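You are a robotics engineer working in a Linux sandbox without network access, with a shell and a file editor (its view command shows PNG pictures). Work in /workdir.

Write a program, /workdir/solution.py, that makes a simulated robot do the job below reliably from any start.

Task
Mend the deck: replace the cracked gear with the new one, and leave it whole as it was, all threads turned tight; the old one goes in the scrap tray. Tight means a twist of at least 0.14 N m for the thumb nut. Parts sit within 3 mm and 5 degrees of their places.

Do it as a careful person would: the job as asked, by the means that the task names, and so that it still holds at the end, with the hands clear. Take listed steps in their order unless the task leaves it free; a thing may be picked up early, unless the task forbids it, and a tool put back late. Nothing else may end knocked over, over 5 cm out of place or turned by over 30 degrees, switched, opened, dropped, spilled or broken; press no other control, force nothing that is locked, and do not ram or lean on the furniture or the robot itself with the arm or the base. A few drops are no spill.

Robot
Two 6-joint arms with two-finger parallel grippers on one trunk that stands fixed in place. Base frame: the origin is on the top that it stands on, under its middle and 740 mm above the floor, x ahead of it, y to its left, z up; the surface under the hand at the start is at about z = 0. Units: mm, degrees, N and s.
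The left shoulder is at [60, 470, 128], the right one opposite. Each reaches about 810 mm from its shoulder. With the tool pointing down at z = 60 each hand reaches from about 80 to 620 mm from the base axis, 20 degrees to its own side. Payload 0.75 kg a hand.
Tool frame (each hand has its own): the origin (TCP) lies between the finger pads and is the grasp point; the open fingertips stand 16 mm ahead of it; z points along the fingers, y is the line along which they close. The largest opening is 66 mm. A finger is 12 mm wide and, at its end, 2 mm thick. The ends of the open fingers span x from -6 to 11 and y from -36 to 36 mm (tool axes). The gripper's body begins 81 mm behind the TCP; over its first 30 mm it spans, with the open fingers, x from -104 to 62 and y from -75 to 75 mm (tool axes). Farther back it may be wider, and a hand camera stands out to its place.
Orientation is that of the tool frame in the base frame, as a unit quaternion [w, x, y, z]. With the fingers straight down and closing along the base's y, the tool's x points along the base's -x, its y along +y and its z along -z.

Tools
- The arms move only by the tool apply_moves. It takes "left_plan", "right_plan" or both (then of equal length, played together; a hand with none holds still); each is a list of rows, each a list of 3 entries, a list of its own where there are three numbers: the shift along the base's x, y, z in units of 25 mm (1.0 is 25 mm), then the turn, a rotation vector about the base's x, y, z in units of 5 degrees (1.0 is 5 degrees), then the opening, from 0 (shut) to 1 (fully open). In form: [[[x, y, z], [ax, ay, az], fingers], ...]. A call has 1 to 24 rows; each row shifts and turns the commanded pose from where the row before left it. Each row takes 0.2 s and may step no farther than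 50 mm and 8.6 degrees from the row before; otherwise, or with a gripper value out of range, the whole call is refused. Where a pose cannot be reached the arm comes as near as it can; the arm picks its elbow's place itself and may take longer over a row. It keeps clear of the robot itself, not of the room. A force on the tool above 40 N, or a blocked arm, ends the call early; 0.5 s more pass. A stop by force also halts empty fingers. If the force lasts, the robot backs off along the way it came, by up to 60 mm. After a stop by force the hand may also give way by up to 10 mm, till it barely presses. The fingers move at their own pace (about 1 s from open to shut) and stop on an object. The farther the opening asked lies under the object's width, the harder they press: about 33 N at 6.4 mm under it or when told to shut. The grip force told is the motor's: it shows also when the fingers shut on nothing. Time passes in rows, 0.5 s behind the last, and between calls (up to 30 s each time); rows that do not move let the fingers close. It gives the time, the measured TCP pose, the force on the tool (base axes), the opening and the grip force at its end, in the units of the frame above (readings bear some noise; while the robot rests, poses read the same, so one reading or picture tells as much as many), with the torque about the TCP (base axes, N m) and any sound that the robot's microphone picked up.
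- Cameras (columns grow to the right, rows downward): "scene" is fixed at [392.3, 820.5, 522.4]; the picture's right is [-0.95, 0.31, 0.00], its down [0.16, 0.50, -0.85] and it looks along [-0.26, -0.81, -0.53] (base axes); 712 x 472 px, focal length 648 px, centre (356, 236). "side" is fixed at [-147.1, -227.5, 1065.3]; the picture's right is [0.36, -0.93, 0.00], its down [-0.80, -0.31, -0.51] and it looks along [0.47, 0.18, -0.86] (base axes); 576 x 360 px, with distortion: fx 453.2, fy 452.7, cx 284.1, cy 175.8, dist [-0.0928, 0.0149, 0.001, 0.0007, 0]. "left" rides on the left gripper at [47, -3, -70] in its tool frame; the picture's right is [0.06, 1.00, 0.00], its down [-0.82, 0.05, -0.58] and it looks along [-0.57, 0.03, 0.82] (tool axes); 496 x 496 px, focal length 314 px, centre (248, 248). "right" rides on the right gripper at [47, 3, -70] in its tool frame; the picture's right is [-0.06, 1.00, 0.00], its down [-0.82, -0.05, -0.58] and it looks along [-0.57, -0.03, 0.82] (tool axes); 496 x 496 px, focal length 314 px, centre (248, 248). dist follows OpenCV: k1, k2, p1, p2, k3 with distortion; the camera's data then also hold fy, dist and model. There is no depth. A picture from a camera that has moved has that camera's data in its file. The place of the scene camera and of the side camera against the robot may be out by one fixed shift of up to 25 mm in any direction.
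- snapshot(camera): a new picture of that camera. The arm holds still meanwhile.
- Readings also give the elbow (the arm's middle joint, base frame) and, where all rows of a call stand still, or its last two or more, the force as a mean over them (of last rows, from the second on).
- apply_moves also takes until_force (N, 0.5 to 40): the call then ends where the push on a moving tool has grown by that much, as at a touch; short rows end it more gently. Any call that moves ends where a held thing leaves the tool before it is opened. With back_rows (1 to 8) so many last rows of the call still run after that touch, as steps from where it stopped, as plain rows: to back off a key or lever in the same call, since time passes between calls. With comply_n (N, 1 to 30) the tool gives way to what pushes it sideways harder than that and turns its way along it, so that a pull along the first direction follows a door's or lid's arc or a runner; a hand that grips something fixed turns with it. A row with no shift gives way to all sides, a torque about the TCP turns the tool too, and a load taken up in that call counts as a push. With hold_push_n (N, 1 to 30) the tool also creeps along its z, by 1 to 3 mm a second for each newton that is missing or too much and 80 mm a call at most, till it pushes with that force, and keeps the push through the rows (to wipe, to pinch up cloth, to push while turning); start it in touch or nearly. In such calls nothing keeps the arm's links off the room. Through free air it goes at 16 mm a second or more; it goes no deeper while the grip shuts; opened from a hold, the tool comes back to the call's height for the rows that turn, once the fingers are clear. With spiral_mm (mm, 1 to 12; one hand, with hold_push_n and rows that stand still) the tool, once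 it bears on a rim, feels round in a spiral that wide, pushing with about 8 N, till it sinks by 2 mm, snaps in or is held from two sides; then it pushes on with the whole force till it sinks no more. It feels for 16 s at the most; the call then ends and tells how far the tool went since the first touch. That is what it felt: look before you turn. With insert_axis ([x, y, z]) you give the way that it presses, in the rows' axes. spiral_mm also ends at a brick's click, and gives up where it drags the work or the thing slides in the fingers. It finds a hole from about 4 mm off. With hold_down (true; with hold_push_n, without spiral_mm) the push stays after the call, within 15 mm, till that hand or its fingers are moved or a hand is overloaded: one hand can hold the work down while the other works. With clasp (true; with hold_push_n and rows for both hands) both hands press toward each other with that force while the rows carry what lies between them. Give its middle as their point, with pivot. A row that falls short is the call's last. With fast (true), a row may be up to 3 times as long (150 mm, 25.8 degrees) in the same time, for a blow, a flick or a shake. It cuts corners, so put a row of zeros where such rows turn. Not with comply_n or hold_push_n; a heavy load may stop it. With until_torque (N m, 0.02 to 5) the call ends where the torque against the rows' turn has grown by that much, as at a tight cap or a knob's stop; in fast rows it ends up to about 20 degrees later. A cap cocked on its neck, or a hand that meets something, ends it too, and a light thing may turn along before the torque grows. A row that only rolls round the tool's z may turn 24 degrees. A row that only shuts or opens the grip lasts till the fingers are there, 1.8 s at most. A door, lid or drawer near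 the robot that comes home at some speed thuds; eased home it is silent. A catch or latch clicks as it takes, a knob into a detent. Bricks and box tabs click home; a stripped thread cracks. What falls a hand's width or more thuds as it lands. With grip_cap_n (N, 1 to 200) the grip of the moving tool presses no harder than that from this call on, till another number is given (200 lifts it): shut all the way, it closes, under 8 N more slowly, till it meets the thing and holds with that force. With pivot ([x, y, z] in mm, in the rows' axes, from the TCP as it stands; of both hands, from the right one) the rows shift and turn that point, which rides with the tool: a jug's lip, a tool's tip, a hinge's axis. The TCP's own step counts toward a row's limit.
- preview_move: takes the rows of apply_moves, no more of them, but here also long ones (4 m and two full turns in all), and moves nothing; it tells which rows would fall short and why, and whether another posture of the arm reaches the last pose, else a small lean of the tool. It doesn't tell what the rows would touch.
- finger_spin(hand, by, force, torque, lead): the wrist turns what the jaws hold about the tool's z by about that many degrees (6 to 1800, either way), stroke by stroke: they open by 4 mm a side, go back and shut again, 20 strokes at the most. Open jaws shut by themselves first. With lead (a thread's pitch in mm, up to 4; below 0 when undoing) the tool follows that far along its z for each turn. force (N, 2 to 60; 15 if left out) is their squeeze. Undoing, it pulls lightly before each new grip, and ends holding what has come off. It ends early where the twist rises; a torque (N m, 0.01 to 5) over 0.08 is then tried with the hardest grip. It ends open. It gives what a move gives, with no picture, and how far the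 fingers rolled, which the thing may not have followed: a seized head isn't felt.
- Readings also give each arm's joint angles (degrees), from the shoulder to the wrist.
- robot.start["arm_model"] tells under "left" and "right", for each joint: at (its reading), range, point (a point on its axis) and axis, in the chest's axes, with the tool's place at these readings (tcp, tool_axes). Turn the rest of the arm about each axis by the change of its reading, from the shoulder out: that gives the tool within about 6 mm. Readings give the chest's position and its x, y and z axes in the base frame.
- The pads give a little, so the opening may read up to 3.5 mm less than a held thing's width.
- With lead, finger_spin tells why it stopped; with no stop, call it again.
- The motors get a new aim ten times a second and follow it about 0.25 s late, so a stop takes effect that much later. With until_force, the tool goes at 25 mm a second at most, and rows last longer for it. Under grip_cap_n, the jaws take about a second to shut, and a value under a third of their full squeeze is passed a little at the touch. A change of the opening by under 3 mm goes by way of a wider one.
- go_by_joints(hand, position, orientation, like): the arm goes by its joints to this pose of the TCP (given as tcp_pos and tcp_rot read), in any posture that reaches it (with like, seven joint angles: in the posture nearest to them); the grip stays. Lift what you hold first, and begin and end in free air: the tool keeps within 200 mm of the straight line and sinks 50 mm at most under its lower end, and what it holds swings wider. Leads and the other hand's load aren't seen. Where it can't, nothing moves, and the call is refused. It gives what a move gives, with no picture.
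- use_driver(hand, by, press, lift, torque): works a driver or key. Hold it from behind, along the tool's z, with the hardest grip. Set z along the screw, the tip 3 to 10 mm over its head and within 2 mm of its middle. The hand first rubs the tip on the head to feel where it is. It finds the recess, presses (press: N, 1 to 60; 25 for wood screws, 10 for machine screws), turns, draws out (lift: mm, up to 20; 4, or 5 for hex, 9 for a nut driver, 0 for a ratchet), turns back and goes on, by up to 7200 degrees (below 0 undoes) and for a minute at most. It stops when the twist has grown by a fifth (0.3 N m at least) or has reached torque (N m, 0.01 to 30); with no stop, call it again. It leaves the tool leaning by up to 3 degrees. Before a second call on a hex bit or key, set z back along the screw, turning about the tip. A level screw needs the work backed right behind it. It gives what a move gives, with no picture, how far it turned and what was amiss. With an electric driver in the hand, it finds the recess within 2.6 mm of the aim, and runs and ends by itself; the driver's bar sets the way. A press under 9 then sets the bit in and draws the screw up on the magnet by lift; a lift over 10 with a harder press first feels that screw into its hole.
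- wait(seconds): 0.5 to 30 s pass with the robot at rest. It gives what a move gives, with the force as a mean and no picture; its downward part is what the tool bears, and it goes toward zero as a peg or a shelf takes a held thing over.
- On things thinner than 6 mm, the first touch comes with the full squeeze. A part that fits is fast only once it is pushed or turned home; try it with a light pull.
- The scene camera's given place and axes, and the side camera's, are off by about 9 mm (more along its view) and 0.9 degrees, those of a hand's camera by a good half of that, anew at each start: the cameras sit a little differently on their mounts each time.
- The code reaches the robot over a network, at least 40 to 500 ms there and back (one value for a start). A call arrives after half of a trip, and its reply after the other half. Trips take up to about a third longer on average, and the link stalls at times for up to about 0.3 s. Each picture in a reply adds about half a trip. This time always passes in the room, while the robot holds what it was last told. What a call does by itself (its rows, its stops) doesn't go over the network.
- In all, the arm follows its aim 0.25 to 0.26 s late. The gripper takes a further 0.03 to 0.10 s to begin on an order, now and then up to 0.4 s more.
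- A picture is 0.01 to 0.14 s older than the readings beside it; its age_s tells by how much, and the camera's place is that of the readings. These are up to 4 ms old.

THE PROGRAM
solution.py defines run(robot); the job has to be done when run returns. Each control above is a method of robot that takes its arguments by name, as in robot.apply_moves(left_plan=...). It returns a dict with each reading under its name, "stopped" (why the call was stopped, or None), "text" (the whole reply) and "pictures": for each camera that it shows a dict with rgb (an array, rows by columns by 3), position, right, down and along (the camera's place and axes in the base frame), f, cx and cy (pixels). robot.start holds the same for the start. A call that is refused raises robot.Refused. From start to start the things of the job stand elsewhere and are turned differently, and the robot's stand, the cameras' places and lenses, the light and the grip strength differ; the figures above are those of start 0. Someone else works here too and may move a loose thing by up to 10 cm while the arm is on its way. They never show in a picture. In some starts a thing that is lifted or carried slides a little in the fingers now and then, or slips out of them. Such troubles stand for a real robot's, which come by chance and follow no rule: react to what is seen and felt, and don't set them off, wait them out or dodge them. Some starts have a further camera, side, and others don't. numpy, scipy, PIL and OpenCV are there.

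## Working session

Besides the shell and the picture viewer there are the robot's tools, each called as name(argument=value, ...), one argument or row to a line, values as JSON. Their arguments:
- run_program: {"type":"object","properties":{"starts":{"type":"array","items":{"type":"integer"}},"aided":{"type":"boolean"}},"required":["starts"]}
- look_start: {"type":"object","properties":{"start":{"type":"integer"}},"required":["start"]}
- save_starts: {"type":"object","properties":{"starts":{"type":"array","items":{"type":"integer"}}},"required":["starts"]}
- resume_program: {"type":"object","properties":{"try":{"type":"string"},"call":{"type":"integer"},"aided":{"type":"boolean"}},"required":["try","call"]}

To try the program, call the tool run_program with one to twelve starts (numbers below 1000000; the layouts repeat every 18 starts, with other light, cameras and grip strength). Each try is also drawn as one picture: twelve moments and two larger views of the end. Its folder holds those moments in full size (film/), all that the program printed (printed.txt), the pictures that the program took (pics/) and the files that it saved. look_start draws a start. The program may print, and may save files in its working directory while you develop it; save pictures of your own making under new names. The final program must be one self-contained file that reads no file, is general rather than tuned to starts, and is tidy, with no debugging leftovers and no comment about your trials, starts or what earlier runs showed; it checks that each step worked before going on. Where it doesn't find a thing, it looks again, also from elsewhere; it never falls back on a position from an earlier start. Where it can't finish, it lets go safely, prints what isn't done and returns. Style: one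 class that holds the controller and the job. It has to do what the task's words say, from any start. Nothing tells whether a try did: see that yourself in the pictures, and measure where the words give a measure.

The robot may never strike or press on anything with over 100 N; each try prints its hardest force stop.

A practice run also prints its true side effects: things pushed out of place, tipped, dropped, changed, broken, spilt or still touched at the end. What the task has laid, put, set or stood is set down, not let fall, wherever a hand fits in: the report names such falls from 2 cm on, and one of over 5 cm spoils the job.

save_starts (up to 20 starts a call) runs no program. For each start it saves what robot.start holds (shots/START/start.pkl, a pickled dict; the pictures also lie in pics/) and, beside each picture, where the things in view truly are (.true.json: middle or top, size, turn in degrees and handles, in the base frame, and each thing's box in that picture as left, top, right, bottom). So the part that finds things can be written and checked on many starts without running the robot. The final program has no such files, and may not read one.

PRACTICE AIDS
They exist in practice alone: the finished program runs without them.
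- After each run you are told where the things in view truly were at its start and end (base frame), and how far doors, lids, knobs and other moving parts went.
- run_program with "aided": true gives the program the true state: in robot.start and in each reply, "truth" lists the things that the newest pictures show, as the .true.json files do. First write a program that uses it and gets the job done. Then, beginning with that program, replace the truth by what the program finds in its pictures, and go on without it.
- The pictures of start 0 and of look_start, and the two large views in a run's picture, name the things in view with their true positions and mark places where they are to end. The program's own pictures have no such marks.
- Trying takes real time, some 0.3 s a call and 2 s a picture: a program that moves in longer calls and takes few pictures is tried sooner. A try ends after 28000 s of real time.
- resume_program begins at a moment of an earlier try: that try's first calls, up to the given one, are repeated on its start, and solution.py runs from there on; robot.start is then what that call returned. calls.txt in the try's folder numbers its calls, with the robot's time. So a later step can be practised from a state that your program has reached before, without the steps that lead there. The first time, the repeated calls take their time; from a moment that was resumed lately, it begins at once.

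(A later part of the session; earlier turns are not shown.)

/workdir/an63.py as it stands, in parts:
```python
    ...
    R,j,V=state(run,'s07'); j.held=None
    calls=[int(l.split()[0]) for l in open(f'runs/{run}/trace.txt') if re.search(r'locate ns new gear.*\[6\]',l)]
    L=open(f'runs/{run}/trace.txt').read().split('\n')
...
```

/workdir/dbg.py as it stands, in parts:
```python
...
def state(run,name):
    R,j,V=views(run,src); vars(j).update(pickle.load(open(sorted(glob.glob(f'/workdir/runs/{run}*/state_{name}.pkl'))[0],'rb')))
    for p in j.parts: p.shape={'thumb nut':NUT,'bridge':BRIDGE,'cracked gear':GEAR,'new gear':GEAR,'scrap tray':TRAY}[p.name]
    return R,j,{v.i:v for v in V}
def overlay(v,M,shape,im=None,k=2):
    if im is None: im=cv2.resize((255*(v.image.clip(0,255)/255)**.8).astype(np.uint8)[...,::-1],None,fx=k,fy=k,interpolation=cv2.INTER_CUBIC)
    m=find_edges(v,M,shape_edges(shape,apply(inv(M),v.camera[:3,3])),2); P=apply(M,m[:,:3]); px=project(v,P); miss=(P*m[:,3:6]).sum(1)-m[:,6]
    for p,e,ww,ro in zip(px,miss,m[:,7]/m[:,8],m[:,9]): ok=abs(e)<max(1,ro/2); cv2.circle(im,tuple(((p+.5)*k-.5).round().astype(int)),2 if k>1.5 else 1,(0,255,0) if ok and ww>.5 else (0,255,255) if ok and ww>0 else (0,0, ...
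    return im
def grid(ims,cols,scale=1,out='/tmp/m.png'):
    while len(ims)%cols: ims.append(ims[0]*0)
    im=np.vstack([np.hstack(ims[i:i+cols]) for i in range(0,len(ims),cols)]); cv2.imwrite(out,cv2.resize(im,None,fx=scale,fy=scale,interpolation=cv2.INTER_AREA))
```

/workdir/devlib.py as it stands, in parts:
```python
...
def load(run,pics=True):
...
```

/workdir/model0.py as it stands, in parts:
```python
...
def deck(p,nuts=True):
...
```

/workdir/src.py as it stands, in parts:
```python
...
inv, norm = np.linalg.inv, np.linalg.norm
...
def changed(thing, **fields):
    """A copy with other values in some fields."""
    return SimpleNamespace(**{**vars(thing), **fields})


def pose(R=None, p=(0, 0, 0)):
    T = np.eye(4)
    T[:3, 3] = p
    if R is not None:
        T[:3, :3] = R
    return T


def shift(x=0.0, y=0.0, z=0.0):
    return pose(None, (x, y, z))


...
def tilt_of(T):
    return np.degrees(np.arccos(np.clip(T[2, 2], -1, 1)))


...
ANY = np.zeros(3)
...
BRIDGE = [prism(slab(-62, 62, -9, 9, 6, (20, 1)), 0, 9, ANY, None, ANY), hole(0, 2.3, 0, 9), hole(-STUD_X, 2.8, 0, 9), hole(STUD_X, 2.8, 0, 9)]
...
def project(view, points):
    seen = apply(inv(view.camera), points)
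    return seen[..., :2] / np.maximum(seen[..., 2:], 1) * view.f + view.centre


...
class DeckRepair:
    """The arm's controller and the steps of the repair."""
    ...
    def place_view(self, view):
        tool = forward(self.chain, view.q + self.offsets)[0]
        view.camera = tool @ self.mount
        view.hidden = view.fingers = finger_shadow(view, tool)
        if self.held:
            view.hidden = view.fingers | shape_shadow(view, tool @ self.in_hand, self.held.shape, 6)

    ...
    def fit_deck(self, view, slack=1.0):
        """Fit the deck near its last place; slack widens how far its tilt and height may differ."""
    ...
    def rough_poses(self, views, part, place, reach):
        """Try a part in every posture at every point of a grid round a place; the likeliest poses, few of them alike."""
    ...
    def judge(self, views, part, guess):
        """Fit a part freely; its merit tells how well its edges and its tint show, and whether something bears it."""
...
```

View /tmp/m.png

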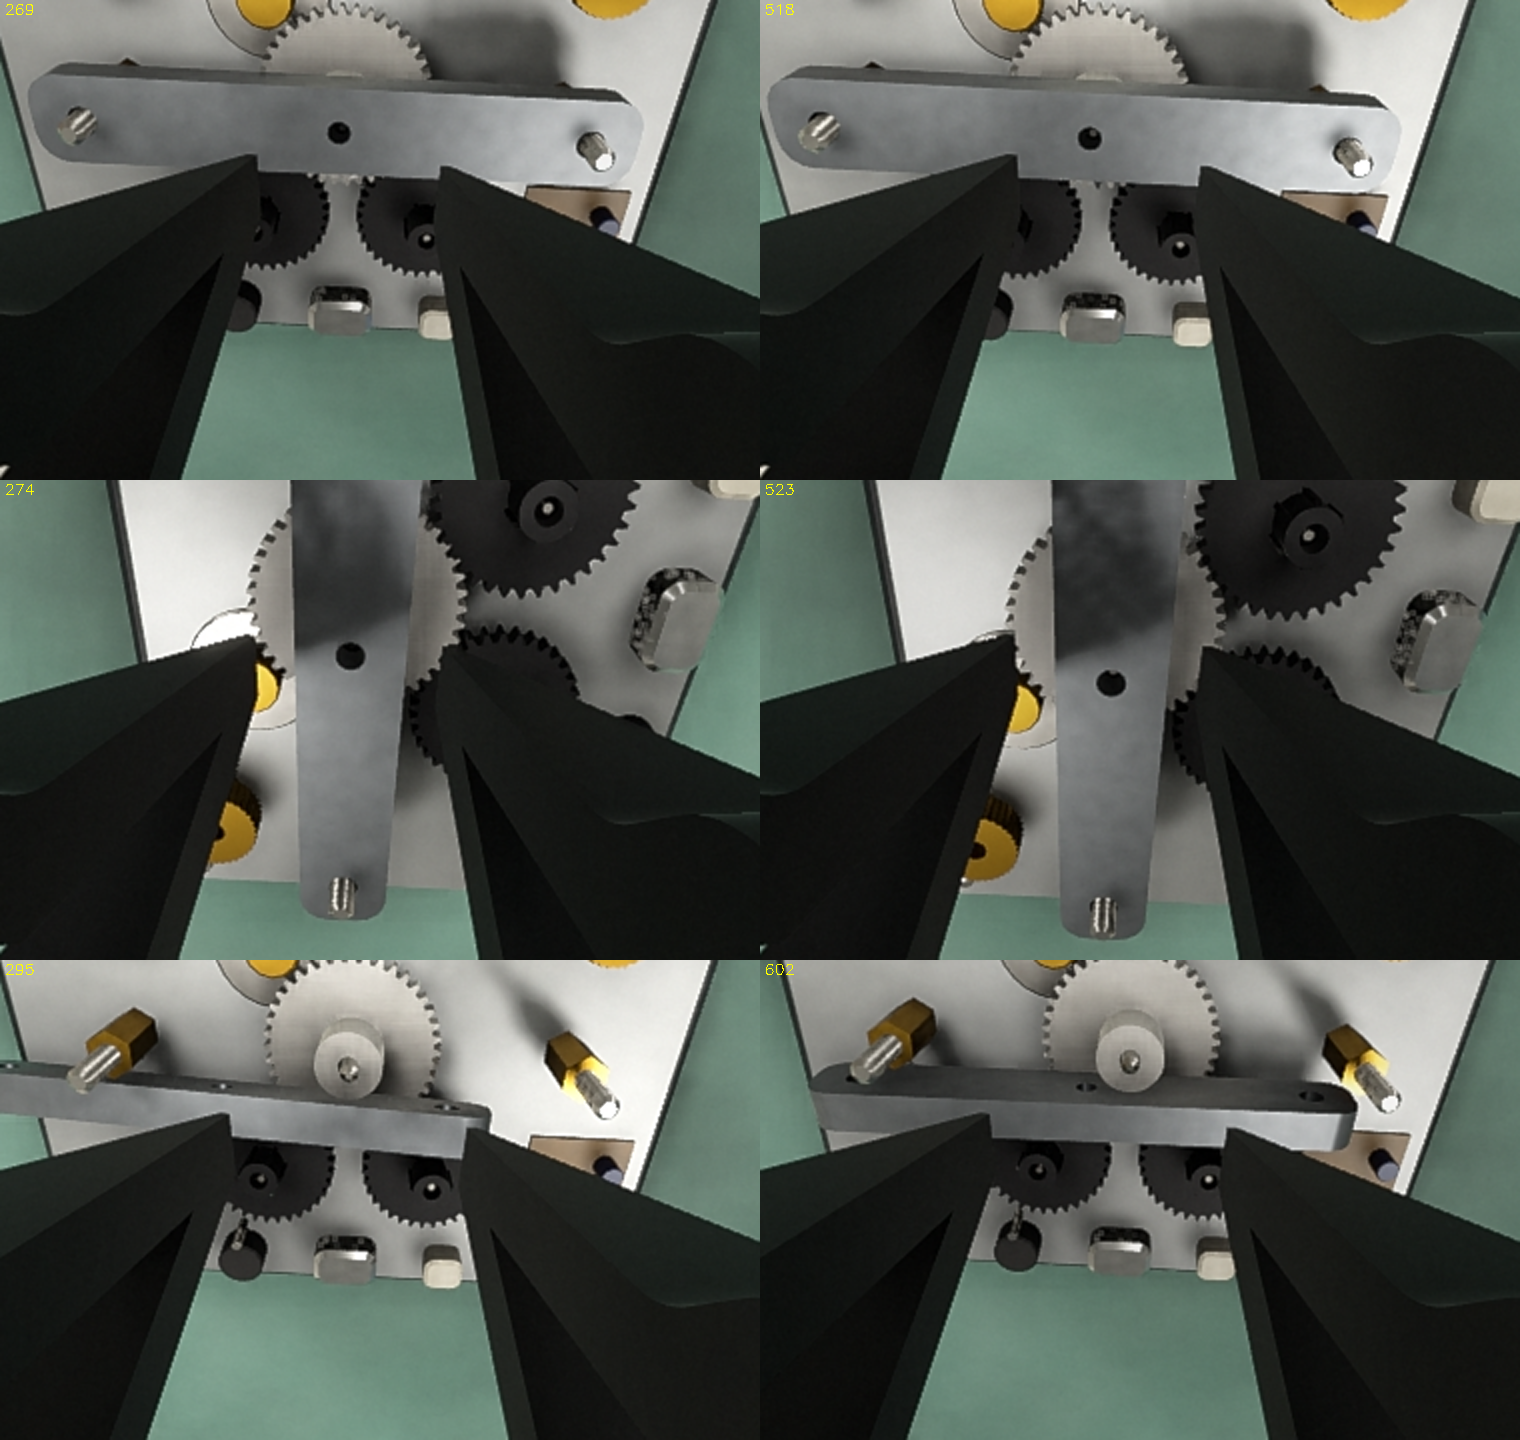

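```bash
cd /workdir && cat p3_vision.py; cat off137.py t137.py; sed -n 1,80p devlib.py
```

```text
# ---------------------------------------------------------------- fitting shapes to pictures

def camera_pose(picture):
    axes = np.array([picture["right"], picture["down"], picture["along"]]).T
    return pose(Rotation.from_matrix(axes).as_matrix(), picture["position"])


def make_view(picture):
    rgb = picture["rgb"]
    return SimpleNamespace(image=cv2.GaussianBlur(rgb.astype(np.float32), (0, 0), 0.7), f=picture["f"],
                           centre=np.array([picture["cx"], picture["cy"]]) - 0.5)


def project(view, points):
    seen = apply(inv(view.camera), points)
    return seen[..., :2] / np.maximum(seen[..., 2:], 1) * view.f + view.centre


def sample(image, pixels):
    pixels = pixels.astype(np.float32)
    return cv2.remap(image, pixels[..., 0], pixels[..., 1], cv2.INTER_LINEAR, borderMode=cv2.BORDER_REPLICATE)


def in_sight(view, pixels):
    size = np.array(view.hidden.shape[::-1])
    at = np.clip(pixels.round().astype(int), 0, size - 1)
    return ((pixels > 3) & (pixels < size - 4)).all(-1) & ~view.hidden[at[..., 1], at[..., 0]]


def hidden_by(solid, eye, points):
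    """Which points lie behind this prism as seen from the eye."""
    planes = np.vstack([np.c_[solid.normal, 0 * solid.offset], [[0, 0, 1], [0, 0, -1]]])
    room = np.r_[solid.offset + 1, solid.z1, -solid.z0] - planes @ eye
    run = (points - eye) @ planes.T
    t = room / np.where(run == 0, 1e-9, run)
    return np.where(run < 0, t, 0).max(1) < np.minimum(np.where(run >= 0, t, 1).min(1), 0.998)


def edge_rows(points, along, tone, length, weight=1.0, teeth=0.0, owner=0):
    """Samples of edges: rows of point, tangent, tone, length, weight, depth of teeth and the prism's number."""
    rows = np.zeros((len(points), 13))
    rows[:, :3], rows[:, 3:3 + along.shape[-1]], rows[:, 6:9], rows[:, 9], rows[:, 10:] = points, along, tone, length, (weight, teeth, owner)
    return rows


def shape_edges(shape, eye):
    """The samples of a shape's edges that the eye sees."""
    rows = []
    for k, solid in enumerate(shape):
        faces, (rim, crease, foot) = solid.normal @ eye[:2] > solid.offset, solid.tones
        above, below = eye[2] > solid.z1, eye[2] < solid.z0
        for tone, chosen, z in ((rim, faces != above, solid.z1), (crease, faces & above, solid.z1),
                                (foot, faces != below, solid.z0), (crease, faces & below, solid.z0)):
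            if tone is not None:
                rows.append(edge_rows(np.c_[solid.middle, 0 * faces + z][chosen], solid.along[chosen], tone, solid.length[chosen],
                                      solid.weight, solid.teeth, k))
        if foot is not None and solid.opaque:
            for corner in solid.corners[faces != np.roll(faces, 1)]:
                heights = np.arange(solid.z0 + 1.5, solid.z1 - 1, 2.5)
                rows.append(edge_rows([(*corner, z) for z in heights], UP[:3], ANY, 2.5, solid.weight, solid.teeth / 2, k))
    rows = np.vstack(rows)
    for k, solid in enumerate(shape):
        if solid.opaque:
            rows = rows[(rows[:, 12] == k) | ~hidden_by(solid, eye, rows[:, :3])]
    return rows


def finger_edges(opening):
    rows = []
    for side in (1, -1):
        for a, b, count in FINGER_EDGES:
            a, b = ((np.array(end) + [0, opening / 2, 0]) * [1, side, 1] for end in (a, b))
            rows.append(edge_rows(np.linspace(a, b, count + 2)[1:-1], side * (b - a) / norm(b - a), DARK, 1.0))
    return np.vstack(rows)


def edge_slope(change, tone):
    return np.where(tone.any(-1), (change * tone).sum(-1), 0.7 * norm(change, axis=-1))


def find_edges(view, T, rows, reach):
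    """Seek each sample's edge across its course, up to reach pixels away.

    Gives rows of the sample's point, the plane in which its edge lies (scaled to pixels),
    the edge's strength, the sample's weight and the half depth of its teeth in pixels.
    """
    pixels = project(view, apply(T, rows[:, :3]))
    along = 10 * (project(view, apply(T, rows[:, :3] + 0.1 * rows[:, 3:6])) - pixels)
    zoom = view.f / apply(inv(view.camera) @ T, rows[:, :3])[:, 2]
    scale = norm(along, axis=1)
    seen = in_sight(view, pixels) & (scale > 0.3 * zoom) & (zoom > 0)
    if not seen.any():
        return np.zeros((0, 10))
    rows, pixels, along, zoom, scale = rows[seen], pixels[seen], along[seen] / scale[seen, None], zoom[seen], scale[seen]
    across, rough = np.c_[-along[:, 1], along[:, 0]], zoom * rows[:, 11] / 2
    steps = np.arange(-reach - 0.5, reach + 0.51, 0.5)
    line = pixels[:, None] + steps[:, None] * across[:, None]
    spread = (np.clip(0.4 * scale * rows[:, 9], 0.5, 5)[:, None] * along)[:, None]
    width = (np.maximum(rough, 0.5)[:, None] * across)[:, None]
    change = sum(sample(view.image, line + k * spread - width) - sample(view.image, line + k * spread + width)
                 for k in (-1, -0.5, 0, 0.5, 1)) / 5
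    slope, toothed = edge_slope(change, rows[:, None, 6:9]), (rows[:, 11] > 2) & ~rows[:, 6:9].any(1)
    if toothed.any():   # teeth also show as a ripple along the edge
        ripple = np.std([sample(view.image, (line + k * spread)[toothed]) for k in (-1, -0.5, 0, 0.5, 1)], axis=0)
        slope[toothed] += 2 * ripple.mean(-1)
    before, here, after, steps = slope[:, :-2], slope[:, 1:-1], slope[:, 2:], steps[1:-1]
    peak = (here >= before) & (here > after) & (here > 2)
    score = peak * np.sqrt(np.abs(here)) * np.exp(-(steps / reach) ** 2)
    best = np.arange(len(rows)), score.argmax(1)
    bend = np.minimum(before[best] - 2 * here[best] + after[best], -1e-6)
    offset = steps[best[1]] + np.clip(0.25 * (before[best] - after[best]) / bend, -0.5, 0.5)
    normal = zoom[:, None] * np.c_[across, -(((pixels - view.centre) * across).sum(1) + offset) / view.f] @ view.camera[:3, :3].T
    strength = rows[:, 10] * peak[best] * np.clip(here[best] / 10, 0, 1)
    return np.c_[rows[:, :3], normal, normal @ view.camera[:3, 3], strength, rows[:, 10], rough]


def contrast(view, rows, poses, blur):
    """How clearly the blurred picture shows these edges under each of many poses, from 0 to 1."""
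    image = cv2.GaussianBlur(view.image, (0, 0), blur)
    pixels, ahead = (project(view, points @ poses[:, :3, :3].transpose(0, 2, 1) + poses[:, None, :3, 3])
                     for points in (rows[:, :3], rows[:, :3] + rows[:, 3:6]))
    across = (ahead - pixels)[..., ::-1] * [-blur, blur] / np.maximum(norm(ahead - pixels, axis=2, keepdims=True), 1e-3)
    slope = edge_slope(sample(image, pixels - across) - sample(image, pixels + across), rows[:, 6:9])
    weight = in_sight(view, pixels) * rows[:, 10]
    return (slope / (np.abs(slope) + 20) * weight).sum(1) / np.maximum(weight.sum(1), rows[:, 10].sum() / 3)


def fit(views, T, edges, reaches, spread, frame=None):
    """Fit a pose to the pictures, starting from T.

    edges gives the samples for an eye; spread is how far the pose may turn and shift in a frame, or else in its own.
    """
    own = np.eye(4) if frame is None else inv(frame) @ T
    R, lever = own[:3, :3], np.radians(np.cross(own[:3, 3], own[:3, :3].T).T)
    scaled = np.block([[R, 0 * R], [lever, R]]) / np.c_[list(spread)]
    start, prior = T, scaled.T @ scaled
    for reach in reaches:
        marks = np.vstack([find_edges(view, T, edges(apply(inv(T), view.camera[:3, 3])), reach) for view in views])
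        if len(marks) < 8:
            return SimpleNamespace(pose=start, quality=0.0, count=0, error=np.asarray(spread, float))
        points, normal, (offset, strength, weight, rough) = marks[:, :3], marks[:, 3:6], marks[:, 6:].T
        tolerance = np.maximum(max(0.4, reach / 4), rough / 4)
        for _ in range(4):
            miss = (apply(T, points) * normal).sum(1) - offset
            pull = normal @ T[:3, :3]
            J = np.c_[np.radians(np.cross(points, pull)), pull]
            trust = strength / (1 + (miss / tolerance) ** 2) ** 2 / tolerance ** 2
            away = inv(start) @ T
            stiffness = J.T @ (J * trust[:, None]) + prior
            T = T @ nudge(-np.linalg.solve(stiffness, J.T @ (trust * miss) + prior @ np.r_[rotvec(away), away[:3, 3]]))
    count = strength[np.abs(miss) < np.maximum(1, rough / 2)].sum()
    return SimpleNamespace(pose=T, quality=count / weight.sum(), count=count, error=np.sqrt(np.diag(inv(stiffness))))


def fit_shape(views, T, shape, reaches, spread, frame=None):
    return fit(views, T, lambda eye: shape_edges(shape, eye), reaches, spread, frame)


def finger_shadow(view, tool):
    """The pixels that the fingers cover."""
    mask = np.zeros(view.image.shape[:2], np.uint8)
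    for side in (1, -1):
        outline = (np.array(FINGER_OUTLINE) + [0, view.opening / 2, 0]) * [1, side, 1]
        cv2.fillPoly(mask, [project(view, apply(tool, outline)).round().astype(np.int32)], 1)
    return cv2.dilate(mask, np.ones((7, 7), np.uint8)) > 0


def corners_of(solid):
    return np.vstack([np.c_[solid.corners, np.full(len(solid.corners), z)] for z in (solid.z0, solid.z1)])


def shape_shadow(view, T, shape, margin):
    """The pixels that a shape covers, and so many more round them."""
    mask = np.zeros(view.image.shape[:2], np.uint8)
    for solid in shape:
        cv2.fillConvexPoly(mask, cv2.convexHull(project(view, apply(T, corners_of(solid))).round().astype(np.int32)), 1)
    return cv2.dilate(mask, np.ones((2 * margin + 1, 2 * margin + 1), np.uint8)) > 0


def outside(solid, yaw, points):
    """How far these points of a level plane lie outside a prism that is turned by yaw."""
    return (points @ (solid.normal @ rot([0, 0, yaw])[:2, :2].T).T - solid.offset).max(-1)


def square_grid(reach, step):
    return np.dstack(np.meshgrid(*[np.arange(-int(reach / step), int(reach / step) + 1) * step] * 2, indexing="ij"))


def share(mask, zone):
    """For each cell, the share of a zone around it that lies in the mask."""
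    return cv2.filter2D(mask.astype(np.float32), -1, (zone / zone.sum()).astype(np.float32), borderType=cv2.BORDER_CONSTANT)


def depth_in(things, points):
    """How deep these points lie in the bench or in one of the things (poses and shapes); below zero in free air."""
    depth = -points[..., 2]
    for T, shape in things:
        own = apply(inv(T), points)
        for solid in shape:
            near = (own[..., 2] < solid.z1 + 12) & (norm(own[..., :2] - solid.centre, axis=-1) < solid.size + 12) & solid.opaque
            x, y, z = own[near].T
            depth[near] = np.maximum(depth[near], np.min([-outside(solid, 0, np.c_[x, y]), z - min(solid.z0, solid.z1 - 8), solid.z1 - z], axis=0))
    return depth


def points_in(shape, levels, step=4.0):
    """A grid of points in each prism of a shape, at these shares of its height."""
    grid = square_grid(64, step).reshape(-1, 2)
    return np.array([(*point, solid.z0 + level * (solid.z1 - solid.z0)) for solid in shape if solid.opaque
                     for point in grid[outside(solid, 0, grid) < -1.5] for level in levels])


def surface_of(shape):
    return np.vstack([points_in(shape, (0, 1)), *(corners_of(solid) for solid in shape)])


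def middle_of(shape):
    """The pose of the middle of a shape's main body."""
    return shift(z=(shape[0].z0 + shape[0].z1) / 2)


def round_turns(tilts):
    """The ways in which a round part may lie at these tilts, closely spaced."""
    return [rot(tilt * unit(way)) for tilt in tilts
            for way in np.linspace(0, 360, max(1, round(24 * np.sin(np.radians(tilt)))), endpoint=False)]


def all_turns(part):
    """The ways in which a part may lie, closely spaced."""
    if part.round:
        return round_turns(range(0, 181, 15))
    return [rot([0, 0, yaw]) @ rot([0, pitch, 0]) @ rot([roll, 0, 0])
            for yaw in range(0, 180, 3) for pitch in range(-48, 49, 8) for roll in (-45, 0, 45, 90)]


def at_rest(part, T):
    """The nearest pose in which a part can lie on a level floor by itself."""
    up, middle = T[2, :3], shift(*(T @ middle_of(part.shape))[:3, 3])
    way = heading(up) if part.round else np.copysign(90, up[1])
    own = max((rot(tilt * unit(way + 90))[:, 2] for tilt in part.tilts), key=lambda own: own @ up)
    return middle @ pose(rot(turn_between(T[:3, :3] @ own, UP[:3]))) @ inv(middle) @ T


def edge_volumes(image):
    """For a picture laid on a stack of level planes, how clearly each point lies on an edge of each of twelve headings."""
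    along_x, along_y = np.gradient(image, axis=(0, 1))
    slopes = np.array([norm(along_x * float(way[1]) - along_y * float(way[0]), axis=-1) for way in map(unit, range(0, 180, 15))])
    clearness = slopes / (slopes + 6)
    return clearness - 0.6 * np.roll(clearness, 6, axis=0)


def chroma(image):
    return np.log((image[..., ::2] + 4) / (image[..., 1:2] + 4))


def from_above(view, xs, ys, z):
    """The picture laid on a level plane (rows along x, columns along y), and where it shows that plane."""
    points = np.dstack([*np.meshgrid(xs, ys, indexing="ij"), np.full((len(xs), len(ys)), z)])
    pixels = project(view, points)
    return sample(view.image, pixels), in_sight(view, pixels) & ((points - view.camera[:3, 3]) @ view.camera[:3, 2] > 20)


def clearance(free):
    """For each cell of a map, how many mm it lies from the nearest one that isn't free."""
    return cv2.distanceTransform(np.pad(free, 1).astype(np.uint8), cv2.DIST_L2, 5)[1:-1, 1:-1] * CELL

# rebuilds the state of the failed try 047_start137 from its pictures; saves s137.pkl (state + hunt views)
from dbg import *
import json, os
run = 'runs/047_start137'
snaps = [int(l.split()[0]) for l in open(f'{run}/calls.txt') if 'snapshot' in l]
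files = sorted((f for f in glob.glob(f'{run}/pics/*_left.png') if not f.endswith('/000_left.png')), key=lambda f: int(os.path.basename(f).split('_')[0]))
def picture(call):
    f = files[snaps.index(call)]
    return dict(json.load(open(f[:-3] + 'json')), rgb=cv2.imread(f)[..., ::-1].copy())
class Fake:
    start = pickle.load(open('shots/137/start.pkl', 'rb')); todo = list(snaps)
    def snapshot(s, camera): return {'pictures': {'left': picture(s.todo.pop(0))}}
class Off(DeckRepair):
    def follow(j, poses):
        for T in poses: j.q = inverse(j.chain, T, j.q + j.offsets) - j.offsets
R = Fake(); j = Off(R); j.prepare(); print('deck', j.deck[:3, 3], yaw_of(j.deck), 'offsets', j.offsets, 'next', R.todo[0])
j.bridge.fitted = j.old_gear.fitted = False; j.new_gear.fitted = True; j.new_gear.pose = None
for n in j.nuts: n.fitted = False; n.seat[2, 3] = LOOSE_NUT_Z; n.pose = level(j.deck @ shift(np.sign(n.seat[0, 3]) * NUT_REST[0], NUT_REST[1], 30))
j.reading = dict(j.reading, left_gripper_width=10)
R.todo = [236]; j.find_deck(); print('deck', j.deck[:3, 3], yaw_of(j.deck))
j.reading = dict(j.reading, left_gripper_width=65.9)
R.todo = [240, 242, 244, 246]; keep = {}
_bp = DeckRepair.best_pose
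def bp(j, views, part, place, reach): keep.update(views=views, place=place); return _bp(j, views, part, place, reach)
Off.best_pose = bp
f = j.hunt(j.bridge, j.deck[:3, 3], 90)
print('merit', f.merit, 'quality', f.quality, (inv(j.deck) @ f.pose @ shift(z=4.5))[:3, 3], rotvec(inv(j.deck) @ f.pose), len(keep['views']))
pickle.dump(({k: v for k, v in vars(j).items() if k != 'robot'}, keep), open('s137.pkl', 'wb'))
for roll in (-60, -45, -30, -15, 0, 15, 30, 45, 60, 90):
    g = j.deck @ shift(-4.5, -13.5, 48) @ pose(rot([roll, 0, 0])) @ shift(z=-4.5)
    r = j.judge(keep['views'], j.bridge, g); T = inv(j.deck) @ r.pose
    print(roll, 'merit %.2f q %.2f' % (r.merit, r.quality), (T @ shift(z=4.5))[:3, 3], rotvec(T))
from dbg import *
import time
state, keep = pickle.load(open('s137.pkl', 'rb'))
class R: start = None
j = DeckRepair(R); new = {p.name: p for p in j.parts}; vars(j).update(state)
for p in j.parts:
    for k, v in vars(new[p.name]).items():
        if k in ('shape', 'tint', 'grip_z', 'width', 'holds', 'tilts'): setattr(p, k, v)
t = time.time(); P = j.rough_poses(keep['views'], j.bridge, keep['place'], 90); print('rough %.1f s' % (time.time() - t))
for g in P[:8]:
    r = j.judge(keep['views'], j.bridge, g); T = inv(j.deck) @ r.pose
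    print((inv(j.deck) @ g @ shift(z=4.5))[:3, 3], 'tilt %.0f' % tilt_of(g), 'merit %.2f q %.2f' % (r.merit, r.quality), (T @ shift(z=4.5))[:3, 3], 'tilt %.0f' % tilt_of(T))
t = time.time(); f = j.best_pose(keep['views'], j.bridge, keep['place'], 90); print('best %.2f %.1f s' % (f.merit, time.time() - t))
j.bridge.pose = f.pose; j.can_reach = lambda T: True
t = time.time(); h = j.best_hold(j.bridge); print('hold cost %.1f w %.1f' % (h.cost, h.width), (inv(j.deck) @ h.tool)[:3, 3], yaw_and_lean(inv(j.deck) @ h.tool), '%.1f s' % (time.time() - t))
import numpy as np, time, pickle
from scipy.spatial.transform import Rotation as Rot
np.set_printoptions(precision=2,suppress=True,linewidth=200)
def q2R(q): return Rot.from_quat([q[1],q[2],q[3],q[0]]).as_matrix()
def down(yaw,pitch=0):
    return Rot.from_euler('z',yaw,degrees=True).as_matrix()@Rot.from_euler('y',pitch,degrees=True).as_matrix()@np.diag([-1.,1,-1])
class Arm:
    def __init__(s,robot,side):
        s.robot=robot; s.side=side; r=s.r=robot.start
        s.p=np.array(r[side+'_tcp_pos']); s.R=q2R(r[side+'_tcp_rot']); s.g=r[side+'_gripper_width']/66 if r[side+'_gripper_width']<65 else 1.0
    def rep(s,tag=''):
        r=s.r;a=s.side
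        e=Rot.from_matrix(q2R(r[a+'_tcp_rot'])@s.R.T).as_rotvec(degrees=True)
        print(tag,a[0],'t',r['time'],'cmd',np.round(s.p,1),'err',np.round(np.array(r[a+'_tcp_pos'])-s.p,1),np.round(e,1),'F',r[a+'_wrist_force'],r[a+'_wrist_torque'],'w',r[a+'_gripper_width'],r[a+'_grasp_force'],r['stopped'])
    def go(s,p=None,R=None,g=None,step=25,tail=0,quiet=False,**kw):
        if g is not None: s.g=g
        p=s.p if p is None else np.array(p,float); R=s.R if R is None else R
        d=p-s.p; w=Rot.from_matrix(R@s.R.T).as_rotvec(degrees=True)
        n=int(max(1,np.ceil(np.linalg.norm(d)/step),np.ceil(np.linalg.norm(w)/8)))
        rows=[[list(d/n/25),list(w/n/5),s.g]]*n+[[[0,0,0],[0,0,0],s.g]]*tail
        for i in range(0,len(rows),24):
            s.r=s.robot.apply_moves(**{s.side+'_plan':rows[i:i+24]},**kw)
            if s.r['stopped']: break
        s.p=p; s.R=R
        if not quiet: s.rep()
        return s.r
    def snap(s):
        return s.robot.snapshot(camera=s.side)

class Logged:
    """records calls and replies to log.pkl"""
    def __init__(s,robot):
        s._r=robot; s.start=robot.start; s.Refused=robot.Refused; s.log=[]; s.count=0; s.last_truth=[]; s.f=open('log.pkl','wb'); s._add('start',{},robot.start)
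    def _add(s,n,kw,r):
        import cv2
        r=dict(r); r['pictures']={c:dict(p,rgb=cv2.imencode('.png',p['rgb'])[1]) for c,p in (r.get('pictures') or {}).items()}
        pickle.dump((n,kw,r),s.f); s.f.flush()
    def note(s,**kw): s._add('note',kw,{})
    def __getattr__(s,n):
        f=getattr(s._r,n)
        def g(**kw):
            s.count+=1; r=f(**kw); s._add(n,kw,r); s.last_truth=r.get('truth') or s.last_truth; return r
        return g
def load(run,pics=True):
    import cv2,glob
    d=sorted(glob.glob(f"/workdir/runs/{run}*"))[0]; out=[]
    with open(d+'/log.pkl','rb') as f:
        while True:
            try: e=pickle.load(f)
            except EOFError: break
            if pics:
                for p in e[2]['pictures'].values(): p['rgb']=cv2.imdecode(p['rgb'],1)
            out.append(e)
    return out
class Kin:
    def __init__(s,start,side):
        m=start['arm_model'][side]; k=[0,1,3,4,5,6]; c=np.array(start['chest position'])
        s.at=np.array(m['at'])[k]; s.pt=np.array(m['point'])[k]+c; s.ax=np.array(m['axis'])[k]; s.ax/=np.linalg.norm(s.ax,axis=1)[:,None]
        s.tcp=np.array(m['tcp'])+c; s.R0=Rot.from_matrix(np.array(m['tool_axes']).T).as_matrix()
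    def fk(s,q,jac=False):
        R=np.eye(3); t=np.zeros(3); A=[];P=[]
        for j in range(6):
            A.append(R@s.ax[j]); P.append(R@s.pt[j]+t)
            Rj=Rot.from_rotvec(s.ax[j]*np.radians(q[j]-s.at[j])).as_matrix()
            t=t+R@(s.pt[j]-Rj@s.pt[j]); R=R@Rj
        p=R@s.tcp+t
        if jac:
            A=np.array(A); return p,R@s.R0,np.vstack([np.cross(A,p-np.array(P)).T*np.pi/180,A.T])
        return p,R@s.R0
    def ik(s,p,R,q):
        q=np.array(q,float)
        for i in range(30):
            a,B,J=s.fk(q,True); e=np.r_[p-a,Rot.from_matrix(R@B.T).as_rotvec(degrees=True)]
            if np.abs(e).max()<1e-4: break
            d=np.linalg.solve(J.T@J+1e-6*np.eye(6),J.T@e); q+=d*min(1,20/np.abs(d).max())
        return q
def joints(r,side): return np.array(r[side+'_joint angles'])[[0,1,3,4,5,6]]
```

```bash
cd /workdir && cat dbg.py; ls runs/049_start137/ | tr '\n' ' '; nproc; grep -E "checkpoint" runs/049_start137/trace.txt | tail -14
```

```text
import src,pickle,glob,re; from src import *; from replay import *
def state(run,name):
    R,j,V=views(run,src); vars(j).update(pickle.load(open(sorted(glob.glob(f'/workdir/runs/{run}*/state_{name}.pkl'))[0],'rb')))
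    for p in j.parts: p.shape={'thumb nut':NUT,'bridge':BRIDGE,'cracked gear':GEAR,'new gear':GEAR,'scrap tray':TRAY}[p.name]
    return R,j,{v.i:v for v in V}
def overlay(v,M,shape,im=None,k=2):
    if im is None: im=cv2.resize((255*(v.image.clip(0,255)/255)**.8).astype(np.uint8)[...,::-1],None,fx=k,fy=k,interpolation=cv2.INTER_CUBIC)
    m=find_edges(v,M,shape_edges(shape,apply(inv(M),v.camera[:3,3])),2); P=apply(M,m[:,:3]); px=project(v,P); miss=(P*m[:,3:6]).sum(1)-m[:,6]
    for p,e,ww,ro in zip(px,miss,m[:,7]/m[:,8],m[:,9]): ok=abs(e)<max(1,ro/2); cv2.circle(im,tuple(((p+.5)*k-.5).round().astype(int)),2 if k>1.5 else 1,(0,255,0) if ok and ww>.5 else (0,255,255) if ok and ww>0 else (0,0,255),-1)
    return im
def grid(ims,cols,scale=1,out='/tmp/m.png'):
    while len(ims)%cols: ims.append(ims[0]*0)
    im=np.vstack([np.hstack(ims[i:i+cols]) for i in range(0,len(ims),cols)]); cv2.imwrite(out,cv2.resize(im,None,fx=scale,fy=scale,interpolation=cv2.INTER_AREA))
calls.txt film film.png log.pkl pics printed.txt solution.py state_s01.pkl state_s02.pkl state_s03.pkl state_s04.pkl state_s05.pkl state_s06.pkl state_s07.pkl state_s08.pkl state_s09.pkl state_s10.pkl state_s11.pkl state_t01.pkl state_t02.pkl state_t03.pkl state_t04.pkl state_t05.pkl state_t06.pkl state_t07.pkl trace.txt 2
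== checkpoint s05 call 152 t 342
== checkpoint s06 call 180 t 390
== checkpoint s07 call 213 t 444
== checkpoint t01 call 229 t 472
== checkpoint s08 call 270 t 573
== checkpoint t02 call 289 t 605
== checkpoint t03 call 472 t 1212
== checkpoint s09 call 519 t 1291
== checkpoint t04 call 538 t 1322
== checkpoint s10 call 579 t 1423
== checkpoint t05 call 596 t 1450
== checkpoint t06 call 635 t 1554
== checkpoint s11 call 713 t 1780
== checkpoint t07 call 714 t 1782
```

```bash
cd /workdir && cat replay.py && cat > hunts.py <<'EOF'
# collects the bridge hunts of run 049 with their rough poses -> hunts_START.pkl
from dbg import *
import sys
for start in sys.argv[1:]:
    run=f'049_start{start}'; out=[]; R,j,V=state(run,'t01'); V=dict(V); ck=None
    for l in open(f'runs/{run}/trace.txt'):
        m=re.match(r'== checkpoint (t\d+)',l)
        if m: ck=m[1]
        m=re.match(r' *(\d+) t\d+ hunt bridge \[([^\]]*)\] (\d+) -> q(\S+) n\d+ merit (\S+) at \[([^\]]*)\] tilt (\d+) (.*)',l)
        if not m or m[3]!='90': continue
        c,place,merit,at,tilt,truth=int(m[1]),np.array(m[2].split(),float),float(m[5]),np.array(m[6].split(),float),int(m[7]),eval(m[8])[0]
        true=norm(at-truth[1])<16
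        if (true and merit>0.78 and tilt<20) or (not true and merit<-0.02): continue
        d=pickle.load(open(f'runs/{run}/state_{ck}.pkl','rb')); vars(j).update(d); j.held=None; j.bridge.pose=None; j.bridge.fitted=False
        ids=[i for i in sorted(V) if i<=c][-4:]; vs=[]
        for i in ids:
            v=changed(V[i]); j.place_view(v); deck=j.fit_deck(v,3)
            if deck.quality>0.6 and deck.count>60: v.camera=j.deck@inv(deck.pose)@v.camera
            vs.append(v)
        P=j.rough_poses(vs,j.bridge,place,90); F=[j.judge(vs,j.bridge,g) for g in P]; f=max(F,key=lambda f:f.merit)
        print(start,c,ids,'true' if true else 'FALSE','logged',merit,'now %.2f'%f.merit,'tilt %.0f'%tilt_of(f.pose),truth[3],flush=True)
        out.append(dict(name=f'{start}/{c}',true=true,at=at,state={k:v for k,v in vars(j).items() if k!='robot'},views=[changed(v,image=v.image.astype(np.float16)) for v in vs],rough=P,place=place,truth=truth))
        out[-1]=pickle.loads(pickle.dumps(out[-1]))
    pickle.dump(out,open(f'hunts_{start}.pkl','wb'))
EOF
(OMP_NUM_THREADS=1 python3 hunts.py 137 39 > h1.txt 2>&1 &) ; (OMP_NUM_THREADS=1 python3 hunts.py 44 52 > h2.txt 2>&1 &) ; sleep 240; cat h1.txt h2.txt
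```

```text
"""replays a logged run: robot whose calls return the logged replies in order"""
from devlib import *
class Replay:
    def __init__(s,run):
        s.log=load(run); s.start=s.log[0][2]; s.i=0
    def __getattr__(s,n):
        def g(**kw):
            s.i+=1
            while s.log[s.i][0]=='note': s.i+=1
            assert s.log[s.i][0]==n,(s.i,n,s.log[s.i][0]); return s.log[s.i][2]
        return g
def views(run,src,side='left'):
    """a controller and all hand views in a run, with log index"""
    R=Replay(run); j=src.DeckRepair(R); j.use(side); out=[]
    for i,(n,kw,r) in enumerate(R.log):
        if n=='snapshot' and kw['camera']==side:
            R.i=i-1; v=j.look(); v.i=i; out.append(v)
        elif side+'_tcp_pos' in r: j.reading=r; j.q=j.read_joints()
    return R,j,out
137 303 [297, 299, 301, 303] true logged 0.26 now 0.25 tilt 93 79
137 390 [384, 386, 388, 390] FALSE logged 0.02 now 0.02 tilt 61 79
137 417 [411, 413, 415, 417] true logged 0.64 now 0.63 tilt 90 90
137 610 [604, 606, 608, 610] true logged 0.56 now 0.56 tilt 90 92
137 649 [643, 645, 647, 649] FALSE logged 0.0 now 0.04 tilt 42 0
137 657 [651, 653, 655, 657] FALSE logged 0.12 now -0.03 tilt 43 0
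44 251 [245, 247, 249, 251] true logged 0.44 now 0.34 tilt 90 89
44 289 [283, 285, 287, 289] FALSE logged 0.02 now 0.06 tilt 90 89
44 342 [336, 338, 340, 342] true logged 0.41 now 0.42 tilt 90 89
44 380 [374, 376, 378, 380] FALSE logged 0.12 now 0.06 tilt 90 89
44 420 [414, 416, 418, 420] FALSE logged 0.14 now -0.07 tilt 90 89
44 449 [443, 445, 447, 449] true logged 0.58 now 0.70 tilt 0 180
```

```bash
cd /workdir && sleep 330; cat h1.txt h2.txt | tail -n +7; ls hunts_*; pgrep -f hunts.py
```

```text
137 679 [673, 675, 677, 679] true logged 0.69 now 0.69 tilt 0 0
39 278 [272, 274, 276, 278] true logged 0.81 now 0.81 tilt 45 45
39 309 [303, 305, 307, 309] true logged 0.82 now 0.82 tilt 42 42
39 337 [331, 333, 335, 337] true logged 0.82 now 0.82 tilt 42 42
39 368 [362, 364, 366, 368] true logged 0.82 now 0.82 tilt 42 42
39 398 [392, 394, 396, 398] true logged 0.81 now 0.81 tilt 42 42
39 501 [495, 497, 499, 501] true logged 0.75 now 0.76 tilt 0 0
44 251 [245, 247, 249, 251] true logged 0.44 now 0.34 tilt 90 89
44 289 [283, 285, 287, 289] FALSE logged 0.02 now 0.06 tilt 90 89
44 342 [336, 338, 340, 342] true logged 0.41 now 0.42 tilt 90 89
44 380 [374, 376, 378, 380] FALSE logged 0.12 now 0.06 tilt 90 89
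44 420 [414, 416, 418, 420] FALSE logged 0.14 now -0.07 tilt 90 89
44 449 [443, 445, 447, 449] true logged 0.58 now 0.70 tilt 0 180
44 519 [513, 515, 517, 519] true logged 0.78 now 0.78 tilt 50 49
44 602 [596, 598, 600, 602] true logged 0.36 now 0.42 tilt 90 87
44 640 [634, 636, 638, 640] FALSE logged 0.15 now 0.24 tilt 0 87
44 701 [695, 697, 699, 701] true logged 0.55 now 0.74 tilt 0 0
44 770 [764, 766, 768, 770] true logged 0.77 now 0.77 tilt 34 146
52 253 [247, 249, 251, 253] true logged 0.75 now 0.75 tilt 8 9
52 339 [333, 335, 337, 339] true logged 0.32 now 0.31 tilt 90 102
52 378 [372, 374, 376, 378] FALSE logged 0.09 now 0.24 tilt 0 102
hunts_137.pkl
hunts_44.pkl
13976
13978
```

```bash
cd /workdir && cat > h3.py <<'EOF'
from dbg import *
import sys
def cases(starts):
    for s in starts:
        for c in pickle.load(open(f'hunts_{s}.pkl','rb')):
            for v in c['views']: v.image=v.image.astype(np.float32)
            class R: start=None
            j=DeckRepair(R); vars(j).update(c['state']); j.bridge.shape=BRIDGE; yield c,j
if __name__=='__main__':
    ims=[]
    for c,j in cases([137,44]):
        if c['name'] not in ('137/303','44/251','44/602'): continue
        F=[j.judge(c['views'],j.bridge,g) for g in c['rough']]; f=max(F,key=lambda f:f.merit)
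        print(c['name'],'q %.2f merit %.2f'%(f.quality,f.merit),[ '%.2f'%x.merit for x in sorted(F,key=lambda f:-f.merit)[:6]])
        for v in c['views']:
            im=overlay(v,f.pose,BRIDGE); x,y=(2*project(v,f.pose[:3,3])).astype(int); x=np.clip(x,200,792); y=np.clip(y,200,792); ims.append(im[y-200:y+200,x-200:x+200])
    grid(ims,4)
EOF
python3 h3.py
```

```text
137/303 q 0.46 merit 0.25 ['0.25', '0.14', '0.10', '0.09', '0.07', '0.06']
44/251 q 0.47 merit 0.33 ['0.33', '0.23', '0.18', '0.16', '0.16', '0.12']
44/602 q 0.56 merit 0.42 ['0.42', '0.18', '0.16', '0.13', '0.11', '0.09']
```

View /tmp/m.png

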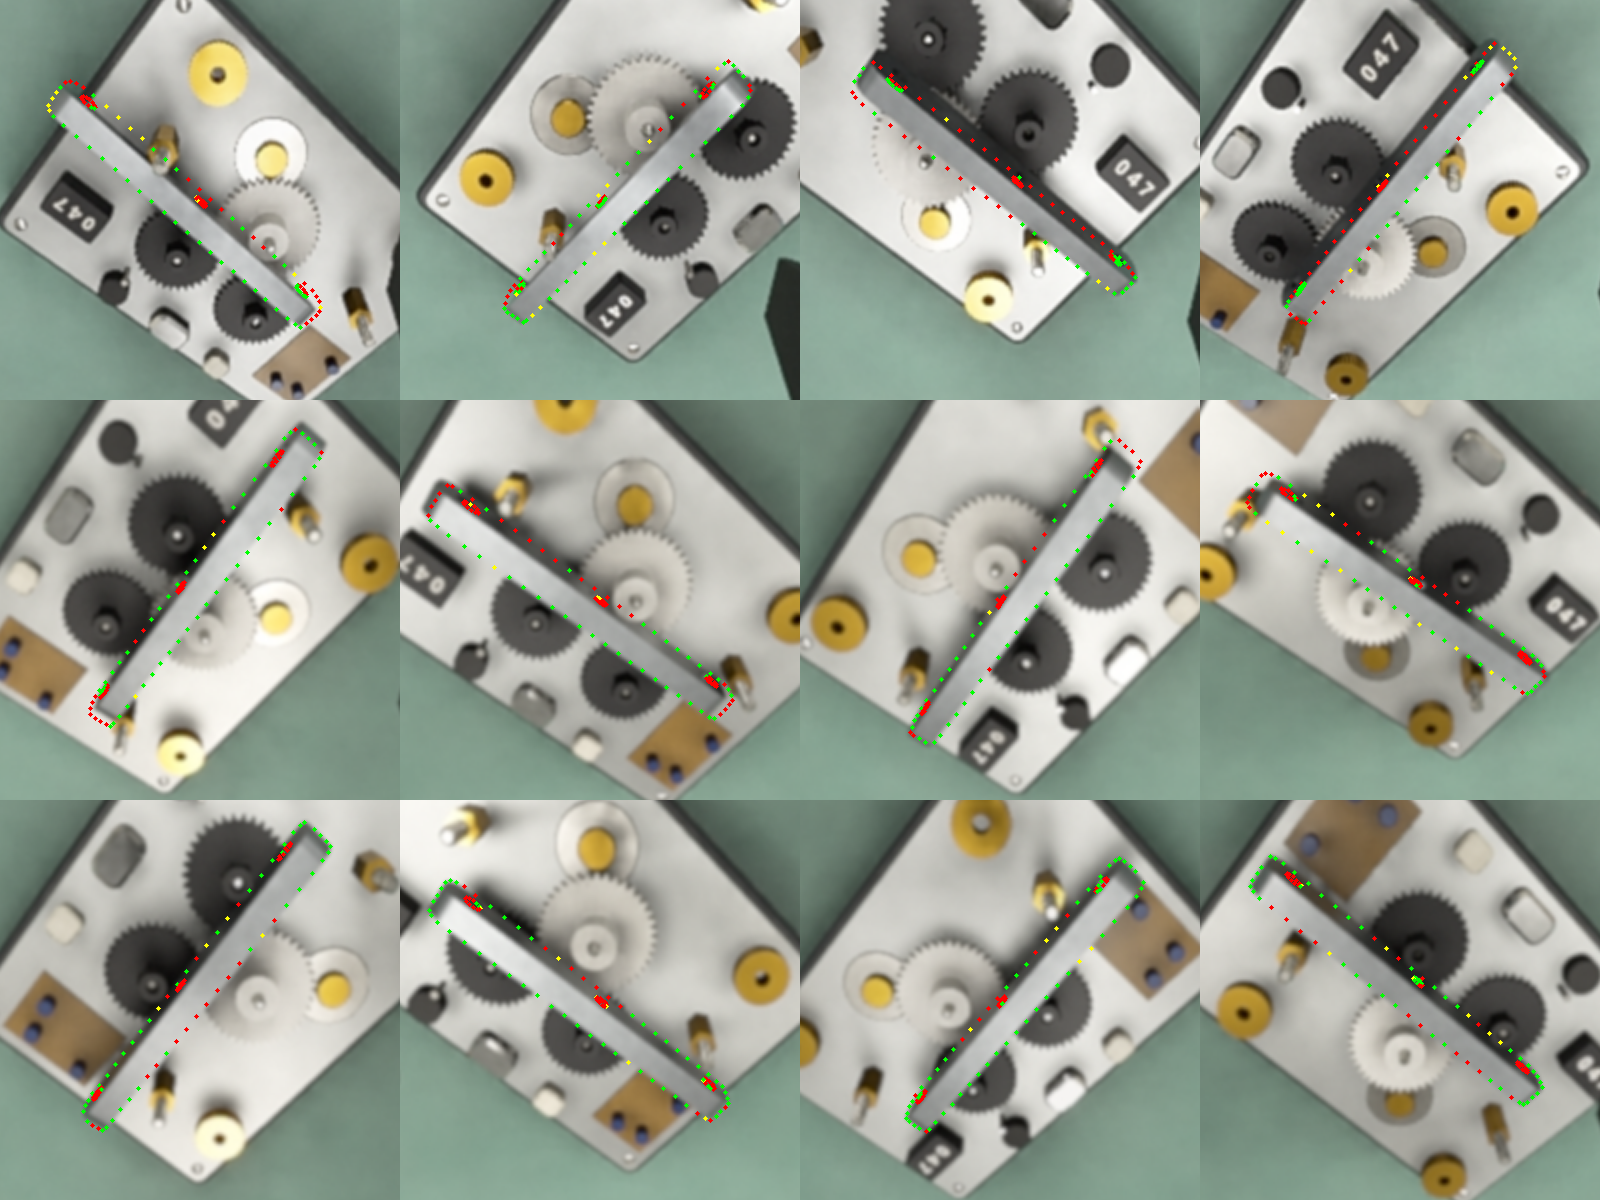

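```bash
cd /workdir && pgrep -f hunts.py; ls hunts_*; cat > h4.py <<'EOF'
from h3 import *
import src
base=src.shape_edges
def variant(holes,crease_at):
    def shape_edges(shape,eye):
        flat=abs(eye[2])/norm(eye)
        shape=[changed(s,tones=(None,None,None)) if (not s.opaque and flat<holes) else changed(s,tones=(s.tones[0],ANY,s.tones[2])) if (flat<crease_at and s.opaque) else s for s in shape]
        return base(shape,eye)
    return shape_edges
V=[(0,0),(0.45,0),(0.45,0.45),(0.6,0.6),(0.45,2)]
print(V)
for c,j in cases(sys.argv[1:]):
    out=[]
    for v in V:
        src.shape_edges=variant(*v)
        f=max((j.judge(c['views'],j.bridge,g) for g in c['rough'][:14]),key=lambda f:f.merit)
        out.append('%5.2f/%3.0f%s'%(f.merit,tilt_of(f.pose),'*' if norm((f.pose@shift(z=4.5))[:3,3]-c['truth'][1])<16 else ' '))
    print('%-8s'%c['name'],'true ' if c['true'] else 'FALSE','%3d'%c['truth'][3],*out,flush=True)
EOF
(OMP_NUM_THREADS=1 python3 h4.py 137 39 > h1.txt 2>&1 &) ; OMP_NUM_THREADS=1 python3 h4.py 44 52 > h2.txt 2>&1; sleep 20; cat h1.txt h2.txt
```

```text
13976
13978
hunts_137.pkl
hunts_44.pkl
[(0, 0), (0.45, 0), (0.45, 0.45), (0.6, 0.6), (0.45, 2)]
137/303  true   79  0.25/ 93*  0.43/ 93*  0.53/ 87*  0.53/ 87*  0.53/ 87*
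137/390  FALSE  79  0.01/ 61   0.01/ 60   0.02/ 61   0.02/ 61   0.02/ 61 
137/417  true   90  0.63/ 90*  0.69/ 90*  0.73/ 90*  0.73/ 90*  0.73/ 90*
137/610  true   92  0.56/ 90*  0.75/ 90*  0.77/ 90*  0.77/ 90*  0.77/ 90*
137/649  FALSE   0  0.01/ 14   0.01/ 14   0.01/ 14   0.01/ 14   0.00/ 17 
137/657  FALSE   0 -0.03/ 51  -0.07/ 88  -0.05/ 57  -0.02/ 56  -0.07/ 87 
137/679  true    0  0.70/  0*  0.70/  0*  0.70/  0*  0.70/  0*  0.65/  0*
Traceback (most recent call last):
  File "/workdir/h4.py", line 12, in <module>
    for c,j in cases(sys.argv[1:]):
               ~~~~~^^^^^^^^^^^^^^
  File "/workdir/h3.py", line 5, in cases
    for c in pickle.load(open(f'hunts_{s}.pkl','rb')):
                         ~~~~^^^^^^^^^^^^^^^^^^^^^^^
FileNotFoundError: [Errno 2] No such file or directory: 'hunts_39.pkl'
ogged 0.79 now 0.79 tilt 43 43
[(0, 0), (0.45, 0), (0.45, 0.45), (0.6, 0.6), (0.45, 2)]
44/251   true   89  0.33/ 90*  0.56/ 90*  0.61/ 90*  0.61/ 90*  0.61/ 90*
44/289   FALSE  89  0.04/ 90  -0.08/ 90  -0.02/ 90  -0.02/ 90  -0.02/ 90 
44/342   true   89  0.42/ 90*  0.62/ 90*  0.67/ 90*  0.67/ 90*  0.67/ 90*
44/380   FALSE  89 -0.09/ 90   0.21/ 90   0.10/ 90   0.10/ 90   0.10/ 90 
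44/420   FALSE  89 -0.12/ 51  -0.15/ 90  -0.13/ 90  -0.18/ 90  -0.13/ 90 
44/449   true  180  0.69/  0*  0.69/  0*  0.69/  0*  0.69/  0*  0.69/  0*
44/519   true   49  0.78/ 50*  0.79/ 50*  0.79/ 51*  0.79/ 51*  0.72/ 50*
44/602   true   87  0.42/ 90*  0.67/ 90*  0.68/ 90*  0.68/ 90*  0.68/ 90*
44/640   FALSE  87 -0.17/ 90  -0.21/ 90  -0.12/ 89  -0.12/ 89  -0.12/ 89 
44/701   true    0  0.74/  0*  0.74/  0*  0.74/  0*  0.74/  0*  0.72/  0*
44/770   true  146  0.77/ 34*  0.77/ 34*  0.77/ 34*  0.72/ 33*  0.76/ 33*
Traceback (most recent call last):
  File "/workdir/h4.py", line 12, in <module>
    for c,j in cases(sys.argv[1:]):
               ~~~~~^^^^^^^^^^^^^^
  File "/workdir/h3.py", line 5, in cases
    for c in pickle.load(open(f'hunts_{s}.pkl','rb')):
                         ~~~~^^^^^^^^^^^^^^^^^^^^^^^
FileNotFoundError: [Errno 2] No such file or directory: 'hunts_52.pkl'
```

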